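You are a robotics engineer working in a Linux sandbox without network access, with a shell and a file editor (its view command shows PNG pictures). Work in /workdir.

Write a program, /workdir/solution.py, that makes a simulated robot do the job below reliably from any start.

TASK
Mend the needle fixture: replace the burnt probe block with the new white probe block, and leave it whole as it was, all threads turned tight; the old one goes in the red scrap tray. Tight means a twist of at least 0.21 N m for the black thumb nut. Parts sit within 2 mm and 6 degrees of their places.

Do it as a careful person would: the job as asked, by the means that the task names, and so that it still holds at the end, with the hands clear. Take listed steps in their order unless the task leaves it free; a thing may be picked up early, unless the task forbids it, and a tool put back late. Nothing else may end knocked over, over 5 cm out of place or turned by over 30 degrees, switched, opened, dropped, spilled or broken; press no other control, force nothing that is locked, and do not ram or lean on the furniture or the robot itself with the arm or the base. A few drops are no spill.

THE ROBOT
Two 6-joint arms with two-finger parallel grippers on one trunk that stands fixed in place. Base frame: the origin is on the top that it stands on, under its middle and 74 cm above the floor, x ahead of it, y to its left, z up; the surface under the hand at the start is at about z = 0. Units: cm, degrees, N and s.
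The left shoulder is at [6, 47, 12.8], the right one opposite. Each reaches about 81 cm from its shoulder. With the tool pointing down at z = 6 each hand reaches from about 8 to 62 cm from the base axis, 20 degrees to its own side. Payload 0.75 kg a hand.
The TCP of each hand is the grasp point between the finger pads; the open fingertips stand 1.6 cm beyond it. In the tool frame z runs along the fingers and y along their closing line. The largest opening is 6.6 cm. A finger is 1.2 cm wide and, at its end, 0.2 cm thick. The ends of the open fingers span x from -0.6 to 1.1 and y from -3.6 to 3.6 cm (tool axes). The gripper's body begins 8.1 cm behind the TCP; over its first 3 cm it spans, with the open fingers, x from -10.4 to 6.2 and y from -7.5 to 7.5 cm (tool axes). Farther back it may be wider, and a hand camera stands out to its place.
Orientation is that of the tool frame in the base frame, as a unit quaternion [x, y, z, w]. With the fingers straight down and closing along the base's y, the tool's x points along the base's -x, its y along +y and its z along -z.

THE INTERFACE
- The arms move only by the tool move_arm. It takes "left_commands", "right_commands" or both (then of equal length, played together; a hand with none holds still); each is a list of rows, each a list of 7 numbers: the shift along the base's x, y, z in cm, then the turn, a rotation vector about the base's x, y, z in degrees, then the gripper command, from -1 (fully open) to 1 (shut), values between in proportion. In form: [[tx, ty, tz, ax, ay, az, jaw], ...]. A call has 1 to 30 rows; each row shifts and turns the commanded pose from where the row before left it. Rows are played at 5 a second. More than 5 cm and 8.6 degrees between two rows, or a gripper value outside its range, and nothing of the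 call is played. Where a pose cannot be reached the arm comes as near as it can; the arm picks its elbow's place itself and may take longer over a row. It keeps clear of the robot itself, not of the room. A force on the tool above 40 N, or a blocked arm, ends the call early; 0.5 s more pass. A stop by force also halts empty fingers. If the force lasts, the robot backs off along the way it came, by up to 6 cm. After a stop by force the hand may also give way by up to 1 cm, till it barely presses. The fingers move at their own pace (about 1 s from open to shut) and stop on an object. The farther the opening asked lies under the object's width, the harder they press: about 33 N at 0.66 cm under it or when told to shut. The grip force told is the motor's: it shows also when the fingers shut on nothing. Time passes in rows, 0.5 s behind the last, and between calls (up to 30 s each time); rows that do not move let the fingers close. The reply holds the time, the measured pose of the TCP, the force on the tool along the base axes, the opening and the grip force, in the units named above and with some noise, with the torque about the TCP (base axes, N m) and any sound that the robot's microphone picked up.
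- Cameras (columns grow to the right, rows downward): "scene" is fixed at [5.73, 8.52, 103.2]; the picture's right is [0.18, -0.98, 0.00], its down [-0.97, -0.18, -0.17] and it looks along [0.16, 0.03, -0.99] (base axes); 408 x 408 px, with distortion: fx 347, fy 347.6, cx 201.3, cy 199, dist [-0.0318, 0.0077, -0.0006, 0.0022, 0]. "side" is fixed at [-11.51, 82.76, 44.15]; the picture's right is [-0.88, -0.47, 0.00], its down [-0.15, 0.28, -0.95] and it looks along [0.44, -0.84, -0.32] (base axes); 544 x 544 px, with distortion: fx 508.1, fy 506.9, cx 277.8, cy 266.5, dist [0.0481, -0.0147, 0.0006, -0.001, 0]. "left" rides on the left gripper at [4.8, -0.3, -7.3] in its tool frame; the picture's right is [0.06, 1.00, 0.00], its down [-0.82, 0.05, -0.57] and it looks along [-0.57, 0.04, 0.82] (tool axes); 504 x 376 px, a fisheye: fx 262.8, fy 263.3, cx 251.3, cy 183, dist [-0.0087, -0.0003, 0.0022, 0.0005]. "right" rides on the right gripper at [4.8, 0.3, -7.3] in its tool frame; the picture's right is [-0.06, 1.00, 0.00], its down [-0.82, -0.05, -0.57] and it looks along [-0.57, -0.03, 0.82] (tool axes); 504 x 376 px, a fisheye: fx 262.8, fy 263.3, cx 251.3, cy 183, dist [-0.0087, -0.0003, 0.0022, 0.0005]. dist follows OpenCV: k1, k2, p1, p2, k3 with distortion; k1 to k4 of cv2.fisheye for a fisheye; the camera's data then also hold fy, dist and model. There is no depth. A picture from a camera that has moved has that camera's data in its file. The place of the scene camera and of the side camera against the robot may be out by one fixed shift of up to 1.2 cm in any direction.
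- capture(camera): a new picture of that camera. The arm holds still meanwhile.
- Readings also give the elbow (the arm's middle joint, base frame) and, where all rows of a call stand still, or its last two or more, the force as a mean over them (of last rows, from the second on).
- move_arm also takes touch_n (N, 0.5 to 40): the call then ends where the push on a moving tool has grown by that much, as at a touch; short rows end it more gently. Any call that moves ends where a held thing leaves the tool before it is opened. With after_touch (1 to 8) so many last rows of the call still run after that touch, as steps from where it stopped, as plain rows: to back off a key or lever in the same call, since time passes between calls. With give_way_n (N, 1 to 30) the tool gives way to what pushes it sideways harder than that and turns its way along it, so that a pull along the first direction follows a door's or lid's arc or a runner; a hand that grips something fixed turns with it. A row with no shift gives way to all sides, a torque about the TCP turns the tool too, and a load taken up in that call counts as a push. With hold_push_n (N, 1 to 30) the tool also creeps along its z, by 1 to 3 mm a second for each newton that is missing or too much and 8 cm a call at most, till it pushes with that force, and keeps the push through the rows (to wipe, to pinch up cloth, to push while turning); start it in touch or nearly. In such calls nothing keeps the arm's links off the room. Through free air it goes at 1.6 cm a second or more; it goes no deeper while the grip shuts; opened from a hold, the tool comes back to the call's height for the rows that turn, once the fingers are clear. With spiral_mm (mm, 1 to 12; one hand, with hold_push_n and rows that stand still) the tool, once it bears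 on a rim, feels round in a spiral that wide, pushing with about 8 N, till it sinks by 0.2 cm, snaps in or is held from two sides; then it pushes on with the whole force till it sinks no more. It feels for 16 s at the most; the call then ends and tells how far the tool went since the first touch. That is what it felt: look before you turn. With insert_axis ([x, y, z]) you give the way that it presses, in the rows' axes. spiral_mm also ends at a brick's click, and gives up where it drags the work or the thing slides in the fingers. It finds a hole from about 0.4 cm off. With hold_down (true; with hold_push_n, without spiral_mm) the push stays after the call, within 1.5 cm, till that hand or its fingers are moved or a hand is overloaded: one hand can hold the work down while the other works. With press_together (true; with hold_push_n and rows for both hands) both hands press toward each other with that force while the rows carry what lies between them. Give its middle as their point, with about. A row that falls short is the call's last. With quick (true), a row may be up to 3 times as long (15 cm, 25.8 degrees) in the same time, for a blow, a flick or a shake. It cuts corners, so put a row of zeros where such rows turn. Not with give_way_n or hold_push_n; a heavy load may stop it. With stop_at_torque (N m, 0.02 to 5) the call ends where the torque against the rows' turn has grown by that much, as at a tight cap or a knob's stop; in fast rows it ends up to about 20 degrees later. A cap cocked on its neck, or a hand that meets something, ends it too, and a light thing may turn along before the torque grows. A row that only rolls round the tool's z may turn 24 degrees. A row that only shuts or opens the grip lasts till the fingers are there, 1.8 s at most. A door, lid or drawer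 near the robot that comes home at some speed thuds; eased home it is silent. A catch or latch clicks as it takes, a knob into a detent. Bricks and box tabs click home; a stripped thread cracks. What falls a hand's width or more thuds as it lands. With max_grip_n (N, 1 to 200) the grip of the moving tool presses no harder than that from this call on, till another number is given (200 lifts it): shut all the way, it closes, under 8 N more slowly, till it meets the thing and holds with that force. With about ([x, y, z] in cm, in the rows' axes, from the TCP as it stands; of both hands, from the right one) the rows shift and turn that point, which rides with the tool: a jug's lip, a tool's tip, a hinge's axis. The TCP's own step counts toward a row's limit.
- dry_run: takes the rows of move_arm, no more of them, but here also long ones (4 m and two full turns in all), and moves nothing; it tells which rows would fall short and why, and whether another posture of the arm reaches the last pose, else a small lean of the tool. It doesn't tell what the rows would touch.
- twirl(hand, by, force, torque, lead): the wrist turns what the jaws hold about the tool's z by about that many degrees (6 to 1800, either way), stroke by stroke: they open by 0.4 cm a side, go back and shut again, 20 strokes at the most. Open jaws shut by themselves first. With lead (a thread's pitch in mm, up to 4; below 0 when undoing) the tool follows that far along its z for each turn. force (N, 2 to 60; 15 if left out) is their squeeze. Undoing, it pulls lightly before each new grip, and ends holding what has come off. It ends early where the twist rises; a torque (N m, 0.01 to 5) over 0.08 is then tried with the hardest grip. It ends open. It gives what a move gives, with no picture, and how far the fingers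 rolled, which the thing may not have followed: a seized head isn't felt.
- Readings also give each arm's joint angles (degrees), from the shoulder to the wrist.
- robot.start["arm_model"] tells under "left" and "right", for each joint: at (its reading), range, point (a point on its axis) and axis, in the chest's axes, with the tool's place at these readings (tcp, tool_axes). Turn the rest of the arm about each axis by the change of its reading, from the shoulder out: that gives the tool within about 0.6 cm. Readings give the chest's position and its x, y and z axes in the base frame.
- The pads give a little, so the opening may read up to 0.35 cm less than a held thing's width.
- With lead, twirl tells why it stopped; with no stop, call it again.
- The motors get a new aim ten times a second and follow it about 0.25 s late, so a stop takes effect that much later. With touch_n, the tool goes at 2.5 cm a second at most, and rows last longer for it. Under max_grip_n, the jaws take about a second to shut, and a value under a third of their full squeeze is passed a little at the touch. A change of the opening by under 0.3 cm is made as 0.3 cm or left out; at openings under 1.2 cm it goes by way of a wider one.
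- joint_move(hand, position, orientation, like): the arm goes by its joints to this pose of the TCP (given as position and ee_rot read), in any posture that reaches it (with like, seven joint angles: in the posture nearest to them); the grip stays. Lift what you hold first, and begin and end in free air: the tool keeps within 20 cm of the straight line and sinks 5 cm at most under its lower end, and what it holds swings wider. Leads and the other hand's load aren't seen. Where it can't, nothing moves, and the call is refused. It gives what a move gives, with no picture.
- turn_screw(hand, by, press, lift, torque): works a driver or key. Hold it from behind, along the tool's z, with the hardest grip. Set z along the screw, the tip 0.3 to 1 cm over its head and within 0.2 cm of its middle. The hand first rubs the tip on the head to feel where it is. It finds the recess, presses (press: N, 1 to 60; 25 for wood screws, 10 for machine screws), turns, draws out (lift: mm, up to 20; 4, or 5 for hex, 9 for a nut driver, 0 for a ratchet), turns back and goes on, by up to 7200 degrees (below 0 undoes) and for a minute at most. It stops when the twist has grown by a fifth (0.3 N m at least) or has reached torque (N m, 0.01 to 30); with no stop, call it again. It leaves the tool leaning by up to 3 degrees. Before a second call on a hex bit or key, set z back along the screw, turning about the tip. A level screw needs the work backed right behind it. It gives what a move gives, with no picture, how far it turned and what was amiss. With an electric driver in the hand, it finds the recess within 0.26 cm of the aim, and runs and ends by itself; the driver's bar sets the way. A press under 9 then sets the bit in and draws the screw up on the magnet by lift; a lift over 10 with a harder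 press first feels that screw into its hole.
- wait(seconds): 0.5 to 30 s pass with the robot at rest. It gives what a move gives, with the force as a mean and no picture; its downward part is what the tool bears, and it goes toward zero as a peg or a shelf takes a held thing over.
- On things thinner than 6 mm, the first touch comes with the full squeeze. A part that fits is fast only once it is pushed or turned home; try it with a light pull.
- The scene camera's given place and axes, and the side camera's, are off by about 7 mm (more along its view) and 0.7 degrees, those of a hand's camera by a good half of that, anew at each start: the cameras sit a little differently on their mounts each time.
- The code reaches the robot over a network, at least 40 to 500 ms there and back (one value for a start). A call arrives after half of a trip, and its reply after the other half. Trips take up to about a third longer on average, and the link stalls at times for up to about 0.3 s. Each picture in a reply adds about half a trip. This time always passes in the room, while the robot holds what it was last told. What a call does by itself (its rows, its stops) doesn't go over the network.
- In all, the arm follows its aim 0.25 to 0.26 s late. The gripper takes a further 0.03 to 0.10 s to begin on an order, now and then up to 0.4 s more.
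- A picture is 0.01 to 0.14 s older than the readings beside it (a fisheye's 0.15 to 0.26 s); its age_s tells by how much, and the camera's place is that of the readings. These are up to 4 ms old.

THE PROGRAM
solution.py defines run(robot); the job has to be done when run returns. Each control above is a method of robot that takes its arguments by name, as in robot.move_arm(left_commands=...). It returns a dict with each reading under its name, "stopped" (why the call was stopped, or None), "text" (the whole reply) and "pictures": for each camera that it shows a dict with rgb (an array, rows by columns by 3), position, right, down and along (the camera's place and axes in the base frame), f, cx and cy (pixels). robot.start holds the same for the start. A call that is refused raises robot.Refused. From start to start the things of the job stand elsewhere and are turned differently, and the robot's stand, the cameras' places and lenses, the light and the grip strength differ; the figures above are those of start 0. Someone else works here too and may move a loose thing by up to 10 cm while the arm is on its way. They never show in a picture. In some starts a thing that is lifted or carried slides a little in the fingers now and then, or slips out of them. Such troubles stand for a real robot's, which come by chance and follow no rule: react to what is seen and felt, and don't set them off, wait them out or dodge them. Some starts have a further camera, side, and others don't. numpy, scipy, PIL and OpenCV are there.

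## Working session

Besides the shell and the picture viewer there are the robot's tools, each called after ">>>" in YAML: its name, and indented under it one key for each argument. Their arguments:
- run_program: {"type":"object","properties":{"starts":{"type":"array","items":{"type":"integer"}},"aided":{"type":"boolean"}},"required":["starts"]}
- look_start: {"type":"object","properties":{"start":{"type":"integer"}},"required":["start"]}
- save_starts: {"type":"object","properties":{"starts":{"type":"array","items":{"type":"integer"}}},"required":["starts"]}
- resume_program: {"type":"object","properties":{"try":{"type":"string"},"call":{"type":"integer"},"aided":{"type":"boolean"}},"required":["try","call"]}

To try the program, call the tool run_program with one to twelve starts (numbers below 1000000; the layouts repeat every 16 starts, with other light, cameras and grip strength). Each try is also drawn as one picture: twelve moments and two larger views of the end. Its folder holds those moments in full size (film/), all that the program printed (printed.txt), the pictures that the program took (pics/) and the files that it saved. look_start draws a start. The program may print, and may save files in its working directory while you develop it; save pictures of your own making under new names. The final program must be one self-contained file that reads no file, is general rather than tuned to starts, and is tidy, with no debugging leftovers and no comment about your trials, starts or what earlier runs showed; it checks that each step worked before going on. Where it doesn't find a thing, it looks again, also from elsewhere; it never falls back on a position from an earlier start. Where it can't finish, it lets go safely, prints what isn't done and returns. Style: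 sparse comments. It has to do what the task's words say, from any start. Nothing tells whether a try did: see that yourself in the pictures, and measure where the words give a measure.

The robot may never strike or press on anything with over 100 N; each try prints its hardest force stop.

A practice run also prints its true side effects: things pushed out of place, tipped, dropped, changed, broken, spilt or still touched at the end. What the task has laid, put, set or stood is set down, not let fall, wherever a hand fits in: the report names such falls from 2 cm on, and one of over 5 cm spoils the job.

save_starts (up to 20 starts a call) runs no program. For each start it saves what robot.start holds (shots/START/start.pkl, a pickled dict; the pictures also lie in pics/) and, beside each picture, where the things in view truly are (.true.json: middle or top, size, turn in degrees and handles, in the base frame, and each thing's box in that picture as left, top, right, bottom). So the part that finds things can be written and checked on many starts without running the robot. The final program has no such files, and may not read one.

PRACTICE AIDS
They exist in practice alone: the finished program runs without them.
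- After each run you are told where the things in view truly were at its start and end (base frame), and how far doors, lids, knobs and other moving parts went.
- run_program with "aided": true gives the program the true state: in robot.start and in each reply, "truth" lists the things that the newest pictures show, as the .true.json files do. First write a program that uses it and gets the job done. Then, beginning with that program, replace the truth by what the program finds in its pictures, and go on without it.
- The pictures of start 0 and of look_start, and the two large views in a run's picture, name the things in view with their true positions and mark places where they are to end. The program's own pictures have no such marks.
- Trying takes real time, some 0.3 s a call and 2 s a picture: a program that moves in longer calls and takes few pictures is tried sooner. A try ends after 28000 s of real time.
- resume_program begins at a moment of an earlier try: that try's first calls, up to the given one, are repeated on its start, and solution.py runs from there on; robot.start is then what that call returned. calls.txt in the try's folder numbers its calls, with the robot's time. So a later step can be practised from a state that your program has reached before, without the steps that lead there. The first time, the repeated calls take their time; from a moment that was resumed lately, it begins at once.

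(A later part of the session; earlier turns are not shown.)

>>> run_program:
  starts: [159,160,161,162,163,164,165,166,167,168,169,170]
  aided: true

```text
start 159: the program ran to its end; ended at 885 s after 444 calls; force stops 0; side effects: none; picture: runs/037_start159/film.png
truly, at the start (base frame, cm): needle fixture middle [34.4, -3.1, 3.5], turned -94.0 degrees; blue probe block middle [34.3, 2.0, 3.9], turned -94.0 degrees; white probe block middle [4.7, -11.4, 2.1], turned -160.0 degrees; yellow probe block middle [33.7, -8.0, 3.9], turned -94.0 degrees; green guide plate middle [34.0, -3.0, 4.3], turned -94.0 degrees; black thumb nut middle [34.6, 5.8, 6.4], turned -94.0 degrees; black thumb nut middle [33.5, -11.8, 6.4], turned -94.0 degrees; burnt probe block middle [34.0, -3.0, 3.9], turned -94.0 degrees; red scrap tray top [17.8, -6.1, 0.4], turned -121.0 degrees; fixture leaflet middle [60.7, -2.9, 13.3], turned -89.0 degrees; red scrap tray middle [17.8, -6.1, 1.4], turned -121.0 degrees
truly, at the end (base frame, cm): needle fixture middle [34.0, -2.9, 3.5], turned -92.0 degrees; blue probe block middle [33.9, 2.1, 3.9], turned -92.0 degrees; white probe block middle [33.7, -2.9, 3.9], turned -92.0 degrees; yellow probe block middle [33.4, -7.9, 3.9], turned -92.0 degrees; green guide plate middle [33.7, -2.9, 4.3], turned -92.0 degrees; black thumb nut middle [34.0, 5.9, 6.4], turned 8.0 degrees; black thumb nut middle [33.3, -11.7, 6.4], turned 38.0 degrees; burnt probe block middle [17.9, -6.2, 2.5], turned -122.0 degrees; red scrap tray top [17.9, -6.1, 0.4], turned -121.0 degrees; needle bin middle [63.5, 42.0, 3.0], turned -90.0 degrees; red scrap tray middle [17.9, -6.1, 1.4], turned -121.0 degrees
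nut tightened to 0.41 N m as read
nut tightened to 0.42 N m as read
ALL DONE

start 160: the program ran to its end; ended at 723 s after 428 calls; force stops 0; side effects: none; picture: runs/037_start160/film.png
truly, at the start (base frame, cm): needle fixture middle [28.0, 20.5, 3.5], turned -90.0 degrees; blue probe block middle [27.7, 25.5, 3.9], turned -90.0 degrees; white probe block middle [20.7, 0.4, 2.1], turned -17.0 degrees; yellow probe block middle [27.7, 15.5, 3.9], turned -90.0 degrees; green guide plate middle [27.7, 20.5, 4.3], turned -90.0 degrees; black thumb nut middle [27.7, 29.3, 6.4], turned -90.0 degrees; black thumb nut middle [27.7, 11.7, 6.4], turned -90.0 degrees; burnt probe block middle [27.7, 20.5, 3.9], turned -90.0 degrees; red scrap tray top [21.9, -22.4, 0.4], turned -136.0 degrees; fixture leaflet middle [51.0, 3.0, 13.3], turned -94.0 degrees; red scrap tray middle [21.9, -22.4, 1.4], turned -136.0 degrees
truly, at the end (base frame, cm): needle fixture middle [27.7, 20.5, 3.5], turned -89.0 degrees; blue probe block middle [27.3, 25.5, 3.9], turned -89.0 degrees; white probe block middle [27.4, 20.5, 3.9], turned -89.0 degrees; yellow probe block middle [27.5, 15.5, 3.9], turned -89.0 degrees; green guide plate middle [27.3, 20.6, 4.3], turned -89.0 degrees; black thumb nut middle [27.2, 29.3, 6.4], turned -179.0 degrees; black thumb nut middle [27.6, 11.7, 6.4], turned 17.0 degrees; burnt probe block middle [21.8, -22.8, 2.5], turned -136.0 degrees; red scrap tray top [21.9, -22.4, 0.4], turned -136.0 degrees; red scrap tray middle [21.9, -22.4, 1.4], turned -136.0 degrees; needle bin middle [58.5, 57.0, 3.0], turned -90.0 degrees
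nut tightened to 0.39 N m as read
nut tightened to 0.38 N m as read
ALL DONE

start 161: the program ran to its end; ended at 684 s after 431 calls; force stops 0; side effects: none; picture: runs/037_start161/film.png
truly, at the start (base frame, cm): needle fixture middle [35.0, 8.2, 3.5], turned -101.0 degrees; blue probe block middle [35.5, 13.2, 3.9], turned -101.0 degrees; white probe block middle [13.5, -23.6, 2.1], turned -180.0 degrees; yellow probe block middle [33.7, 3.4, 3.9], turned -101.0 degrees; green guide plate middle [34.6, 8.3, 4.3], turned -101.0 degrees; black thumb nut middle [36.2, 16.9, 6.4], turned -101.0 degrees; black thumb nut middle [33.0, -0.4, 6.4], turned -101.0 degrees; burnt probe block middle [34.6, 8.3, 3.9], turned -101.0 degrees; red scrap tray top [17.7, -8.1, 0.4], turned -162.0 degrees; red scrap tray middle [17.7, -8.1, 1.4], turned -162.0 degrees; fixture leaflet middle [59.4, -4.6, 13.3], turned -90.0 degrees
truly, at the end (base frame, cm): needle fixture middle [34.8, 8.3, 3.5], turned -100.0 degrees; blue probe block middle [35.3, 13.3, 3.9], turned -100.0 degrees; white probe block middle [34.4, 8.5, 3.9], turned 80.0 degrees; yellow probe block middle [33.6, 3.5, 3.9], turned -100.0 degrees; green guide plate middle [34.4, 8.4, 4.3], turned -100.0 degrees; black thumb nut middle [35.9, 17.1, 6.4], turned 81.0 degrees; black thumb nut middle [33.0, -0.3, 6.4], turned 10.0 degrees; burnt probe block middle [17.7, -8.3, 2.5], turned -71.0 degrees; red scrap tray top [17.7, -8.1, 0.4], turned -162.0 degrees; needle bin middle [63.5, 52.0, 3.0], turned -90.0 degrees; red scrap tray middle [17.7, -8.1, 1.4], turned -162.0 degrees
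nut tightened to 0.37 N m as read
nut tightened to 0.45 N m as read
ALL DONE

start 162: the program ran to its end; ended at 462 s after 244 calls; force stops 4, the hardest at 49 N; side effects: none; picture: runs/037_start162/film.png
truly, at the start (base frame, cm): needle fixture middle [31.6, 3.8, 3.5], turned -90.0 degrees; blue probe block middle [31.3, 8.8, 3.9], turned -90.0 degrees; white probe block middle [24.2, -23.4, 2.1], turned 140.0 degrees; yellow probe block middle [31.3, -1.2, 3.9], turned -90.0 degrees; green guide plate middle [31.3, 3.8, 4.3], turned -90.0 degrees; black thumb nut middle [31.3, 12.6, 6.4], turned -90.0 degrees; black thumb nut middle [31.3, -5.0, 6.4], turned -90.0 degrees; burnt probe block middle [31.3, 3.8, 3.9], turned -90.0 degrees; red scrap tray top [13.7, -6.3, 0.4], turned -112.0 degrees; fixture leaflet middle [55.7, -12.8, 13.3], turned -106.0 degrees; red scrap tray middle [13.7, -6.3, 1.4], turned -112.0 degrees
truly, at the end (base frame, cm): needle fixture middle [31.7, 3.8, 3.5], turned -90.0 degrees; blue probe block middle [31.3, 8.8, 3.9], turned -90.0 degrees; white probe block middle [14.9, 8.1, 2.1], turned 124.0 degrees; yellow probe block middle [31.3, -1.2, 3.9], turned -90.0 degrees; green guide plate middle [31.3, 3.8, 4.3], turned -90.0 degrees; black thumb nut middle [27.7, 25.2, 0.8], turned -80.0 degrees; black thumb nut middle [25.0, -18.9, 0.8], turned -93.0 degrees; burnt probe block middle [31.3, 3.8, 3.9], turned -90.0 degrees; red scrap tray top [13.7, -6.3, 0.4], turned -112.0 degrees; needle bin middle [63.5, 42.0, 3.0], turned -90.0 degrees; fixture leaflet middle [55.7, -12.8, 13.3], turned -106.0 degrees; red scrap tray middle [13.7, -6.3, 1.4], turned -112.0 degrees
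stopped in row 4 (left hand): the held thing left the tool; the commanded pose is now the measured one
the fixture is not in sight
stopped in row 3 (left hand): the force on the tool passed its limit at 49 N (the readings are from after the stop); the commanded pose is now the measured one
stopped in row 3 (left hand): the force on the tool passed its limit at 44 N (the readings are from after the stop); the commanded pose is now the measured one
stopped in row 3 (left hand): the force on the tool passed its limit at 42 N (the readings are from after the stop); the commanded pose is now the measured one
stopped in row 3 (left hand): the force on the tool passed its limit at 45 N (the readings are from after the stop); the commanded pose is now the measured one
the fixture is not in sight
NOT DONE scrap the burnt block

start 163: the program ran to its end; ended at 751 s after 484 calls; force stops 0; side effects: none; picture: runs/037_start163/film.png
truly, at the start (base frame, cm): needle fixture middle [30.1, 7.6, 3.5], turned -97.0 degrees; blue probe block middle [30.3, 12.6, 3.9], turned -97.0 degrees; white probe block middle [17.9, -17.5, 2.1], turned -36.0 degrees; yellow probe block middle [29.1, 2.6, 3.9], turned -97.0 degrees; green guide plate middle [29.7, 7.6, 4.3], turned -97.0 degrees; black thumb nut middle [30.8, 16.3, 6.4], turned -97.0 degrees; black thumb nut middle [28.7, -1.1, 6.4], turned -97.0 degrees; burnt probe block middle [29.7, 7.6, 3.9], turned -97.0 degrees; red scrap tray top [3.0, -12.2, 0.4], turned -2.0 degrees; fixture leaflet middle [51.0, 1.0, 13.3], turned -97.0 degrees; red scrap tray middle [3.0, -12.2, 1.4], turned -2.0 degrees
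truly, at the end (base frame, cm): needle fixture middle [29.9, 7.7, 3.5], turned -96.0 degrees; blue probe block middle [30.0, 12.7, 3.9], turned -96.0 degrees; white probe block middle [29.5, 7.7, 3.9], turned -96.0 degrees; yellow probe block middle [29.0, 2.8, 3.9], turned -96.0 degrees; green guide plate middle [29.6, 7.7, 4.3], turned -96.0 degrees; black thumb nut middle [30.5, 16.5, 6.4], turned 15.0 degrees; black thumb nut middle [28.6, -1.0, 6.4], turned 24.0 degrees; burnt probe block middle [2.9, -13.3, 2.5], turned -2.0 degrees; red scrap tray top [3.0, -12.2, 0.4], turned -2.0 degrees; needle bin middle [58.5, 47.0, 3.0], turned -90.0 degrees; red scrap tray middle [3.0, -12.2, 1.4], turned -2.0 degrees
nut tightened to 0.38 N m as read
nut tightened to 0.40 N m as read
ALL DONE

start 164: the program ran to its end; ended at 713 s after 434 calls; force stops 0; side effects: none; picture: runs/037_start164/film.png
truly, at the start (base frame, cm): needle fixture middle [33.9, 5.7, 3.5], turned -92.0 degrees; blue probe block middle [33.8, 10.7, 3.9], turned -92.0 degrees; white probe block middle [26.6, -15.9, 2.1], turned -54.0 degrees; yellow probe block middle [33.4, 0.8, 3.9], turned -92.0 degrees; green guide plate middle [33.6, 5.8, 4.3], turned -92.0 degrees; black thumb nut middle [34.0, 14.5, 6.4], turned -92.0 degrees; black thumb nut middle [33.2, -3.0, 6.4], turned -92.0 degrees; burnt probe block middle [33.6, 5.8, 3.9], turned -92.0 degrees; red scrap tray top [19.1, -2.9, 0.4], turned 69.0 degrees; fixture leaflet middle [53.8, 6.8, 13.3], turned -88.0 degrees; red scrap tray middle [19.1, -2.9, 1.4], turned 69.0 degrees
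truly, at the end (base frame, cm): needle fixture middle [33.7, 5.7, 3.5], turned -93.0 degrees; blue probe block middle [33.6, 10.8, 3.9], turned -93.0 degrees; white probe block middle [33.3, 5.8, 3.9], turned -93.0 degrees; yellow probe block middle [33.1, 0.8, 3.9], turned -93.0 degrees; green guide plate middle [33.4, 5.7, 4.3], turned -93.0 degrees; black thumb nut middle [33.8, 14.6, 6.4], turned 98.0 degrees; black thumb nut middle [33.0, -3.0, 6.4], turned 60.0 degrees; burnt probe block middle [19.1, -2.8, 2.5], turned -111.0 degrees; red scrap tray top [19.1, -2.9, 0.4], turned 69.0 degrees; needle bin middle [63.5, 47.0, 3.0], turned -90.0 degrees; red scrap tray middle [19.1, -2.9, 1.4], turned 69.0 degrees; fixture leaflet middle [53.8, 6.8, 13.3], turned -88.0 degrees
nut tightened to 0.44 N m as read
nut tightened to 0.45 N m as read
ALL DONE

start 165: the program ran to its end; ended at 751 s after 479 calls; force stops 0; side effects: none; picture: runs/037_start165/film.png
truly, at the start (base frame, cm): needle fixture middle [34.2, 1.5, 3.5], turned -98.0 degrees; blue probe block middle [34.5, 6.5, 3.9], turned -98.0 degrees; white probe block middle [32.5, -21.9, 2.1], turned 46.0 degrees; yellow probe block middle [33.1, -3.4, 3.9], turned -98.0 degrees; green guide plate middle [33.8, 1.5, 4.3], turned -98.0 degrees; black thumb nut middle [35.0, 10.3, 6.4], turned -98.0 degrees; black thumb nut middle [32.6, -7.2, 6.4], turned -98.0 degrees; burnt probe block middle [33.8, 1.5, 3.9], turned -98.0 degrees; red scrap tray top [15.9, -15.3, 0.4], turned -125.0 degrees; fixture leaflet middle [54.7, -8.0, 13.3], turned -89.0 degrees; red scrap tray middle [15.9, -15.3, 1.4], turned -125.0 degrees
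truly, at the end (base frame, cm): needle fixture middle [33.9, 1.5, 3.5], turned -97.0 degrees; blue probe block middle [34.2, 6.6, 3.9], turned -97.0 degrees; white probe block middle [33.6, 1.6, 3.9], turned 83.0 degrees; yellow probe block middle [32.9, -3.3, 3.9], turned -97.0 degrees; green guide plate middle [33.5, 1.7, 4.3], turned -97.0 degrees; black thumb nut middle [34.7, 10.3, 6.4], turned -6.0 degrees; black thumb nut middle [32.4, -7.1, 6.4], turned 40.0 degrees; burnt probe block middle [16.0, -15.3, 2.5], turned -125.0 degrees; red scrap tray top [16.0, -15.3, 0.4], turned -125.0 degrees; red scrap tray middle [16.0, -15.3, 1.4], turned -125.0 degrees; fixture leaflet middle [54.7, -8.0, 13.3], turned -89.0 degrees
nut tightened to 0.41 N m as read
nut tightened to 0.42 N m as read
ALL DONE

start 166: the program ran to its end; ended at 735 s after 460 calls; force stops 0; side effects: none; picture: runs/037_start166/film.png
truly, at the start (base frame, cm): needle fixture middle [22.2, 13.4, 3.5], turned -104.0 degrees; blue probe block middle [23.0, 18.3, 3.9], turned -104.0 degrees; white probe block middle [26.6, -12.3, 2.1], turned 66.0 degrees; yellow probe block middle [20.6, 8.6, 3.9], turned -104.0 degrees; green guide plate middle [21.8, 13.5, 4.3], turned -104.0 degrees; black thumb nut middle [23.9, 22.0, 6.4], turned -104.0 degrees; black thumb nut middle [19.8, 4.9, 6.4], turned -104.0 degrees; burnt probe block middle [21.8, 13.5, 3.9], turned -104.0 degrees; red scrap tray top [10.0, -13.9, 0.4], turned 94.0 degrees; fixture leaflet middle [46.1, -9.7, 13.3], turned -78.0 degrees; red scrap tray middle [10.0, -13.9, 1.4], turned 94.0 degrees; needle bin middle [58.5, 47.0, 3.0], turned -90.0 degrees
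truly, at the end (base frame, cm): needle fixture middle [21.5, 13.7, 3.5], turned -100.0 degrees; blue probe block middle [22.0, 18.7, 3.9], turned -100.0 degrees; white probe block middle [21.2, 13.8, 3.9], turned 80.0 degrees; yellow probe block middle [20.3, 8.9, 3.9], turned -100.0 degrees; green guide plate middle [21.2, 13.7, 4.3], turned -100.0 degrees; black thumb nut middle [22.7, 22.5, 6.4], turned 146.0 degrees; black thumb nut middle [19.6, 5.1, 6.4], turned -22.0 degrees; burnt probe block middle [9.7, -13.9, 2.5], turned -175.0 degrees; red scrap tray top [10.0, -13.9, 0.4], turned 94.0 degrees; needle bin middle [58.5, 47.0, 3.0], turned -90.0 degrees; fixture leaflet middle [46.1, -9.7, 13.3], turned -78.0 degrees; red scrap tray middle [10.0, -13.9, 1.4], turned 94.0 degrees
nut tightened to 0.42 N m as read
nut tightened to 0.37 N m as read
ALL DONE

start 167: the program ran to its end; ended at 706 s after 449 calls; force stops 0; side effects: none; picture: runs/037_start167/film.png
truly, at the start (base frame, cm): needle fixture middle [36.6, 2.5, 3.5], turned -85.0 degrees; blue probe block middle [35.8, 7.4, 3.9], turned -85.0 degrees; white probe block middle [26.5, -13.2, 2.1], turned 135.0 degrees; yellow probe block middle [36.7, -2.5, 3.9], turned -85.0 degrees; green guide plate middle [36.3, 2.5, 4.3], turned -85.0 degrees; black thumb nut middle [35.4, 11.2, 6.4], turned -85.0 degrees; black thumb nut middle [37.1, -6.3, 6.4], turned -85.0 degrees; burnt probe block middle [36.3, 2.5, 3.9], turned -85.0 degrees; red scrap tray top [14.3, 0.5, 0.4], turned -13.0 degrees; fixture leaflet middle [60.1, -8.8, 13.3], turned -89.0 degrees; red scrap tray middle [14.3, 0.5, 1.4], turned -13.0 degrees
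truly, at the end (base frame, cm): needle fixture middle [36.3, 2.4, 3.5], turned -85.0 degrees; blue probe block middle [35.5, 7.4, 3.9], turned -85.0 degrees; white probe block middle [36.0, 2.4, 3.9], turned -84.0 degrees; yellow probe block middle [36.4, -2.6, 3.9], turned -85.0 degrees; green guide plate middle [36.0, 2.4, 4.3], turned -85.0 degrees; black thumb nut middle [35.1, 11.2, 6.4], turned 60.0 degrees; black thumb nut middle [36.8, -6.4, 6.4], turned 44.0 degrees; burnt probe block middle [15.7, 0.5, 2.5], turned -103.0 degrees; red scrap tray top [14.3, 0.5, 0.4], turned -13.0 degrees; needle bin middle [63.5, 52.0, 3.0], turned -90.0 degrees
nut tightened to 0.43 N m as read
nut tightened to 0.39 N m as read
ALL DONE

start 168: the program ran to its end; ended at 679 s after 406 calls; force stops 0; side effects: none; picture: runs/037_start168/film.png
truly, at the start (base frame, cm): needle fixture middle [35.8, 15.1, 3.5], turned -102.0 degrees; blue probe block middle [36.5, 20.1, 3.9], turned -102.0 degrees; white probe block middle [20.4, -5.5, 2.1], turned -49.0 degrees; yellow probe block middle [34.3, 10.3, 3.9], turned -102.0 degrees; green guide plate middle [35.4, 15.2, 4.3], turned -102.0 degrees; black thumb nut middle [37.3, 23.8, 6.4], turned -102.0 degrees; black thumb nut middle [33.5, 6.6, 6.4], turned -102.0 degrees; burnt probe block middle [35.4, 15.2, 3.9], turned -102.0 degrees; red scrap tray top [15.8, 8.2, 0.4], turned 94.0 degrees; fixture leaflet middle [56.9, 6.4, 13.3], turned -85.0 degrees; red scrap tray middle [15.8, 8.2, 1.4], turned 94.0 degrees; needle bin middle [63.5, 57.0, 3.0], turned -90.0 degrees
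truly, at the end (base frame, cm): needle fixture middle [35.8, 15.3, 3.5], turned -105.0 degrees; blue probe block middle [36.7, 20.2, 3.9], turned -105.0 degrees; white probe block middle [35.5, 15.3, 3.9], turned -105.0 degrees; yellow probe block middle [34.2, 10.5, 3.9], turned -105.0 degrees; green guide plate middle [35.4, 15.4, 4.3], turned -104.0 degrees; black thumb nut middle [37.7, 23.9, 6.4], turned 88.0 degrees; black thumb nut middle [33.3, 6.8, 6.4], turned -170.0 degrees; burnt probe block middle [15.7, 8.6, 2.5], turned -86.0 degrees; red scrap tray top [15.8, 8.2, 0.4], turned 94.0 degrees; red scrap tray middle [15.8, 8.2, 1.4], turned 94.0 degrees; needle bin middle [63.5, 57.0, 3.0], turned -90.0 degrees
nut tightened to 0.38 N m as read
nut tightened to 0.42 N m as read
ALL DONE

start 169: the program ran to its end; ended at 866 s after 470 calls; force stops 0; side effects: none; picture: runs/037_start169/film.png
truly, at the start (base frame, cm): needle fixture middle [27.1, 15.4, 3.5], turned -56.0 degrees; blue probe block middle [24.0, 19.4, 3.9], turned -56.0 degrees; white probe block middle [27.7, -7.4, 2.1], turned -104.0 degrees; yellow probe block middle [29.6, 11.1, 3.9], turned -56.0 degrees; green guide plate middle [26.8, 15.2, 4.3], turned -56.0 degrees; black thumb nut middle [21.9, 22.5, 6.4], turned -56.0 degrees; black thumb nut middle [31.8, 7.9, 6.4], turned -56.0 degrees; burnt probe block middle [26.8, 15.2, 3.9], turned -56.0 degrees; red scrap tray top [15.5, -12.6, 0.4], turned -141.0 degrees; fixture leaflet middle [51.7, 8.4, 13.3], turned -94.0 degrees; red scrap tray middle [15.5, -12.6, 1.4], turned -141.0 degrees
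truly, at the end (base frame, cm): needle fixture middle [26.9, 15.7, 3.5], turned -56.0 degrees; blue probe block middle [23.8, 19.6, 3.9], turned -56.0 degrees; white probe block middle [26.5, 15.5, 3.9], turned -56.0 degrees; yellow probe block middle [29.4, 11.3, 3.9], turned -56.0 degrees; green guide plate middle [26.6, 15.5, 4.3], turned -56.0 degrees; black thumb nut middle [21.7, 22.8, 6.4], turned 130.0 degrees; black thumb nut middle [31.5, 8.2, 6.4], turned 12.0 degrees; burnt probe block middle [15.6, -13.2, 2.5], turned -51.0 degrees; red scrap tray top [15.5, -12.6, 0.4], turned -141.0 degrees; needle bin middle [58.5, 57.0, 3.0], turned -90.0 degrees; red scrap tray middle [15.5, -12.6, 1.4], turned -141.0 degrees; fixture leaflet middle [51.7, 8.4, 13.3], turned -94.0 degrees
nut tightened to 0.45 N m as read
nut tightened to 0.37 N m as read
ALL DONE

start 170: the program ran to its end; ended at 847 s after 477 calls; force stops 0; side effects: none; picture: runs/037_start170/film.png
truly, at the start (base frame, cm): needle fixture middle [35.7, 10.3, 3.5], turned -92.0 degrees; blue probe block middle [35.6, 15.3, 3.9], turned -92.0 degrees; white probe block middle [11.8, -27.7, 2.1], turned -170.0 degrees; yellow probe block middle [35.2, 5.3, 3.9], turned -92.0 degrees; green guide plate middle [35.4, 10.3, 4.3], turned -92.0 degrees; black thumb nut middle [35.8, 19.1, 6.4], turned -92.0 degrees; black thumb nut middle [35.0, 1.5, 6.4], turned -92.0 degrees; burnt probe block middle [35.4, 10.3, 3.9], turned -92.0 degrees; red scrap tray top [26.7, -16.2, 0.4], turned -9.0 degrees; red scrap tray middle [26.7, -16.2, 1.4], turned -9.0 degrees; fixture leaflet middle [55.0, 4.6, 13.3], turned -85.0 degrees
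truly, at the end (base frame, cm): needle fixture middle [35.6, 10.3, 3.5], turned -94.0 degrees; blue probe block middle [35.6, 15.3, 3.9], turned -94.0 degrees; white probe block middle [35.3, 10.3, 3.9], turned 86.0 degrees; yellow probe block middle [34.9, 5.3, 3.9], turned -94.0 degrees; green guide plate middle [35.3, 10.2, 4.3], turned -94.0 degrees; black thumb nut middle [35.8, 19.1, 6.4], turned -73.0 degrees; black thumb nut middle [34.7, 1.5, 6.4], turned -106.0 degrees; burnt probe block middle [26.7, -16.4, 2.5], turned -99.0 degrees; red scrap tray top [26.7, -16.2, 0.4], turned -9.0 degrees; red scrap tray middle [26.7, -16.2, 1.4], turned -9.0 degrees; needle bin middle [63.5, 47.0, 3.0], turned -90.0 degrees
the thumb nut is not where it was
nut tightened to 0.50 N m as read
nut tightened to 0.38 N m as read
ALL DONE
```

```bash
cd /workdir && sed -n '/MARK 4/,$p' runs/037_start162/notes.txt | cut -c1-190 | head -60; python3 tmp/scan.py 037 | sed 's/np.float64//g' | cut -c1-170
```

```text
MARK 4 call 165
[165 332] ===== lift the plate off
[169 344] learn [ 0.    0.04 -0.04 -0.17  0.02  0.  ]
[169 344] see 201 0.94 [ 31.67   3.73   0.03 -91.12   0.16] [0.02 0.01 0.02]
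[171 347] learn [-0.   -0.03 -0.06 -0.18  0.13 -0.21]
[171 347] see 175 1.00 [ 31.71   3.73   0.05 -90.92   0.21] [0.02 0.01 0.01]
[173 349] learn [-0.02 -0.   -0.03 -0.09  0.19 -0.03]
[173 349] see 138 0.99 [ 31.74   3.7    0.02 -91.     0.2 ] [0.02 0.01 0.01]
[176 355] lift [-0.07  0.07  0.31  0.47  0.35 -0.07] [ 0.7 -0.7 -5.6]
[177 357] lift [-0.08  0.05  1.48  0.37  0.3  -0.04] [ 0.8 -1.5 -3.9]
[178 358] SNAG stopped in row 4 (left hand): the held thing left the tool; the commanded pose is now the measured one
      truth needl[31.7, 3.8, 3.5]-90/0 white[14.9, 8.1, 2.1]124/0 green[31.3, 3.9, 4.3]-90/0 black[27.7, 25.2, 0.8]-80/0 black[25.0, -18.9, 0.8]-93/0 burnt[31.3, 3.8, 3.9]-90/0
[183 365] plate 213 1.00 [ 31.68   3.66   2.92 -90.8    0.78]
MARK 5 call 183
[183 365] ===== scrap the burnt block
[186 370] SEE POOR 162 0.69
[186 370] SEE POOR 160 0.68
[186 370] SEE POOR 161 0.69
[186 370] SEE POOR 161 0.69
[186 370] SEE POOR 52 0.19
[186 370] learn [ 0.05  0.03  0.   -0.14  0.21  0.  ]
[186 370] see 162 0.69 [ 31.71   3.69  -0.   -91.11   0.24] [0.03 0.01 0.02]
[188 374] SEE POOR 127 0.64
[188 374] SEE POOR 113 0.57
[188 374] SEE POOR 131 0.65
[188 374] SEE POOR 127 0.64
[188 374] SEE POOR 48 0.23
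[188 374] SNAG the fixture is not in sight
      truth needl[31.7, 3.8, 3.5]-90/0 white[14.9, 8.1, 2.1]124/0 green[31.3, 3.9, 4.3]-90/0 black[27.7, 25.2, 0.8]-80/0 black[25.0, -18.9, 0.8]-93/0 burnt[31.3, 3.8, 3.9]-90/0
[193 381] SEE POOR 158 0.68
[193 381] SEE POOR 159 0.68
[193 381] SEE POOR 161 0.69
[193 381] SEE POOR 156 0.66
[193 381] SEE POOR 57 0.21
[193 381] learn [ 0.06 -0.01  0.03 -0.12  0.22  0.05]
[193 381] see 161 0.69 [ 31.65   3.69  -0.03 -91.15   0.24] [0.04 0.01 0.02]
[195 384] SEE POOR 129 0.65
[195 384] SEE POOR 89 0.46
[195 384] SEE POOR 109 0.55
[195 384] SEE POOR 129 0.65
[195 384] SEE POOR 48 0.25
[195 384] learn [-0.   -0.12 -0.02 -0.09  0.25  0.  ]
[195 384] see 129 0.65 [ 31.68   3.78   0.02 -91.14   0.25] [0.02 0.01 0.01]
[200 392] SEE POOR 131 0.65
[200 392] SEE POOR 111 0.55
[200 392] SEE POOR 96 0.48
[200 392] SEE POOR 100 0.49
[200 392] SEE POOR 44 0.21
[200 392] learn [-0.04 -0.06 -0.02 -0.01  0.27 -0.12]
[200 392] see 131 0.65 [ 31.72   3.75   0.02 -91.01   0.26] [0.02 0.01 0.01]
[201 395] SNAG stopped in row 3 (left hand): the force on the tool passed its limit at 49 N (the readings are from after the stop); the commanded pose is now the measured one
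      truth needl[31.7, 3.8, 3.5]-90/0 white[14.9, 8.1, 2.1]124/0 green[31.3, 3.8, 4.3]-90/0 black[27.7, 25.2, 0.8]-80/0 black[25.0, -18.9, 0.8]-93/0 burnt[31.3, 3.8, 3.9]-90/0
[206 400] SEE POOR 160 0.70
[206 400] SEE POOR 157 0.69
[206 400] SEE POOR 159 0.69
[206 400] SEE POOR 160 0.69
[206 400] SEE POOR 40 0.17
[206 400] learn [ 0.02 -0.05 -0.01  0.09  0.22  0.01]
[206 400] see 160 0.70 [ 31.69   3.74   0.01 -91.12   0.23] [0.03 0.01 0.02]
[208 404] SEE POOR 134 0.67
037_start159 fz ((16.9), 176) lift the  side (9.3, 4) find the  tilt (0, 444) {'nee': (0.4, 2), 'red': (0.1, 0)} [] []
037_start160 fz ((18.6), 308) tighten a side (8.4, 202) scrap the tilt (0, 428) {'nee': (0.3, 1), 'red': (0.0, 0)} [] []
037_start161 fz ((16.2), 96) undo a nu side (9.7, 214) scrap the tilt (0, 431) {'nee': (0.2, 1), 'red': (0.0, 0)} [] []
037_start162 fz ((34.1), 233) scrap the side (26.9, 222) scrap the tilt (0, 244) {'nee': (0.1, 0), 'red': (0.0, 0)} [] ['stopped in row 4 (left hand): the held t', 'the f
037_start163 fz ((15.5), 339) tighten a side (8.7, 424) tighten a tilt (0, 484) {'nee': (0.2, 1), 'red': (0.0, 0)} [] []
037_start164 fz ((18.7), 192) lift the  side (9.6, 4) find the  tilt (0, 434) {'nee': (0.2, -1), 'red': (0.0, 0)} [] []
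037_start165 fz ((20.0), 249) scrap the side (8.6, 175) lift the  tilt (0, 479) {'nee': (0.3, 1), 'red': (0.1, 0)} [] []
037_start166 fz ((23.3), 336) tighten a side (10.5, 224) scrap the tilt (0, 460) {'nee': (0.8, 4), 'red': (0.0, 0)} [] []
037_start167 fz ((16.9), 202) lift the  side (9.9, 4) find the  tilt (0, 449) {'nee': (0.3, 0), 'red': (0.0, 0)} [] []
037_start168 fz ((21.2), 71) undo a nu side (9.3, 205) fit the w tilt (0, 406) {'nee': (0.2, -3), 'red': (0.0, 0)} [] []
037_start169 fz ((22.8), 110) undo a nu side (11.1, 6) find the  tilt (0, 470) {'nee': (0.4, 0), 'red': (0.0, 0)} [] []
037_start170 fz ((18.9), 199) lift the  side (9.6, 264) fit the w tilt (0, 477) {'nee': (0.1, -2), 'red': (0.0, 0)} [] ['the thumb nut is not where it was']
```

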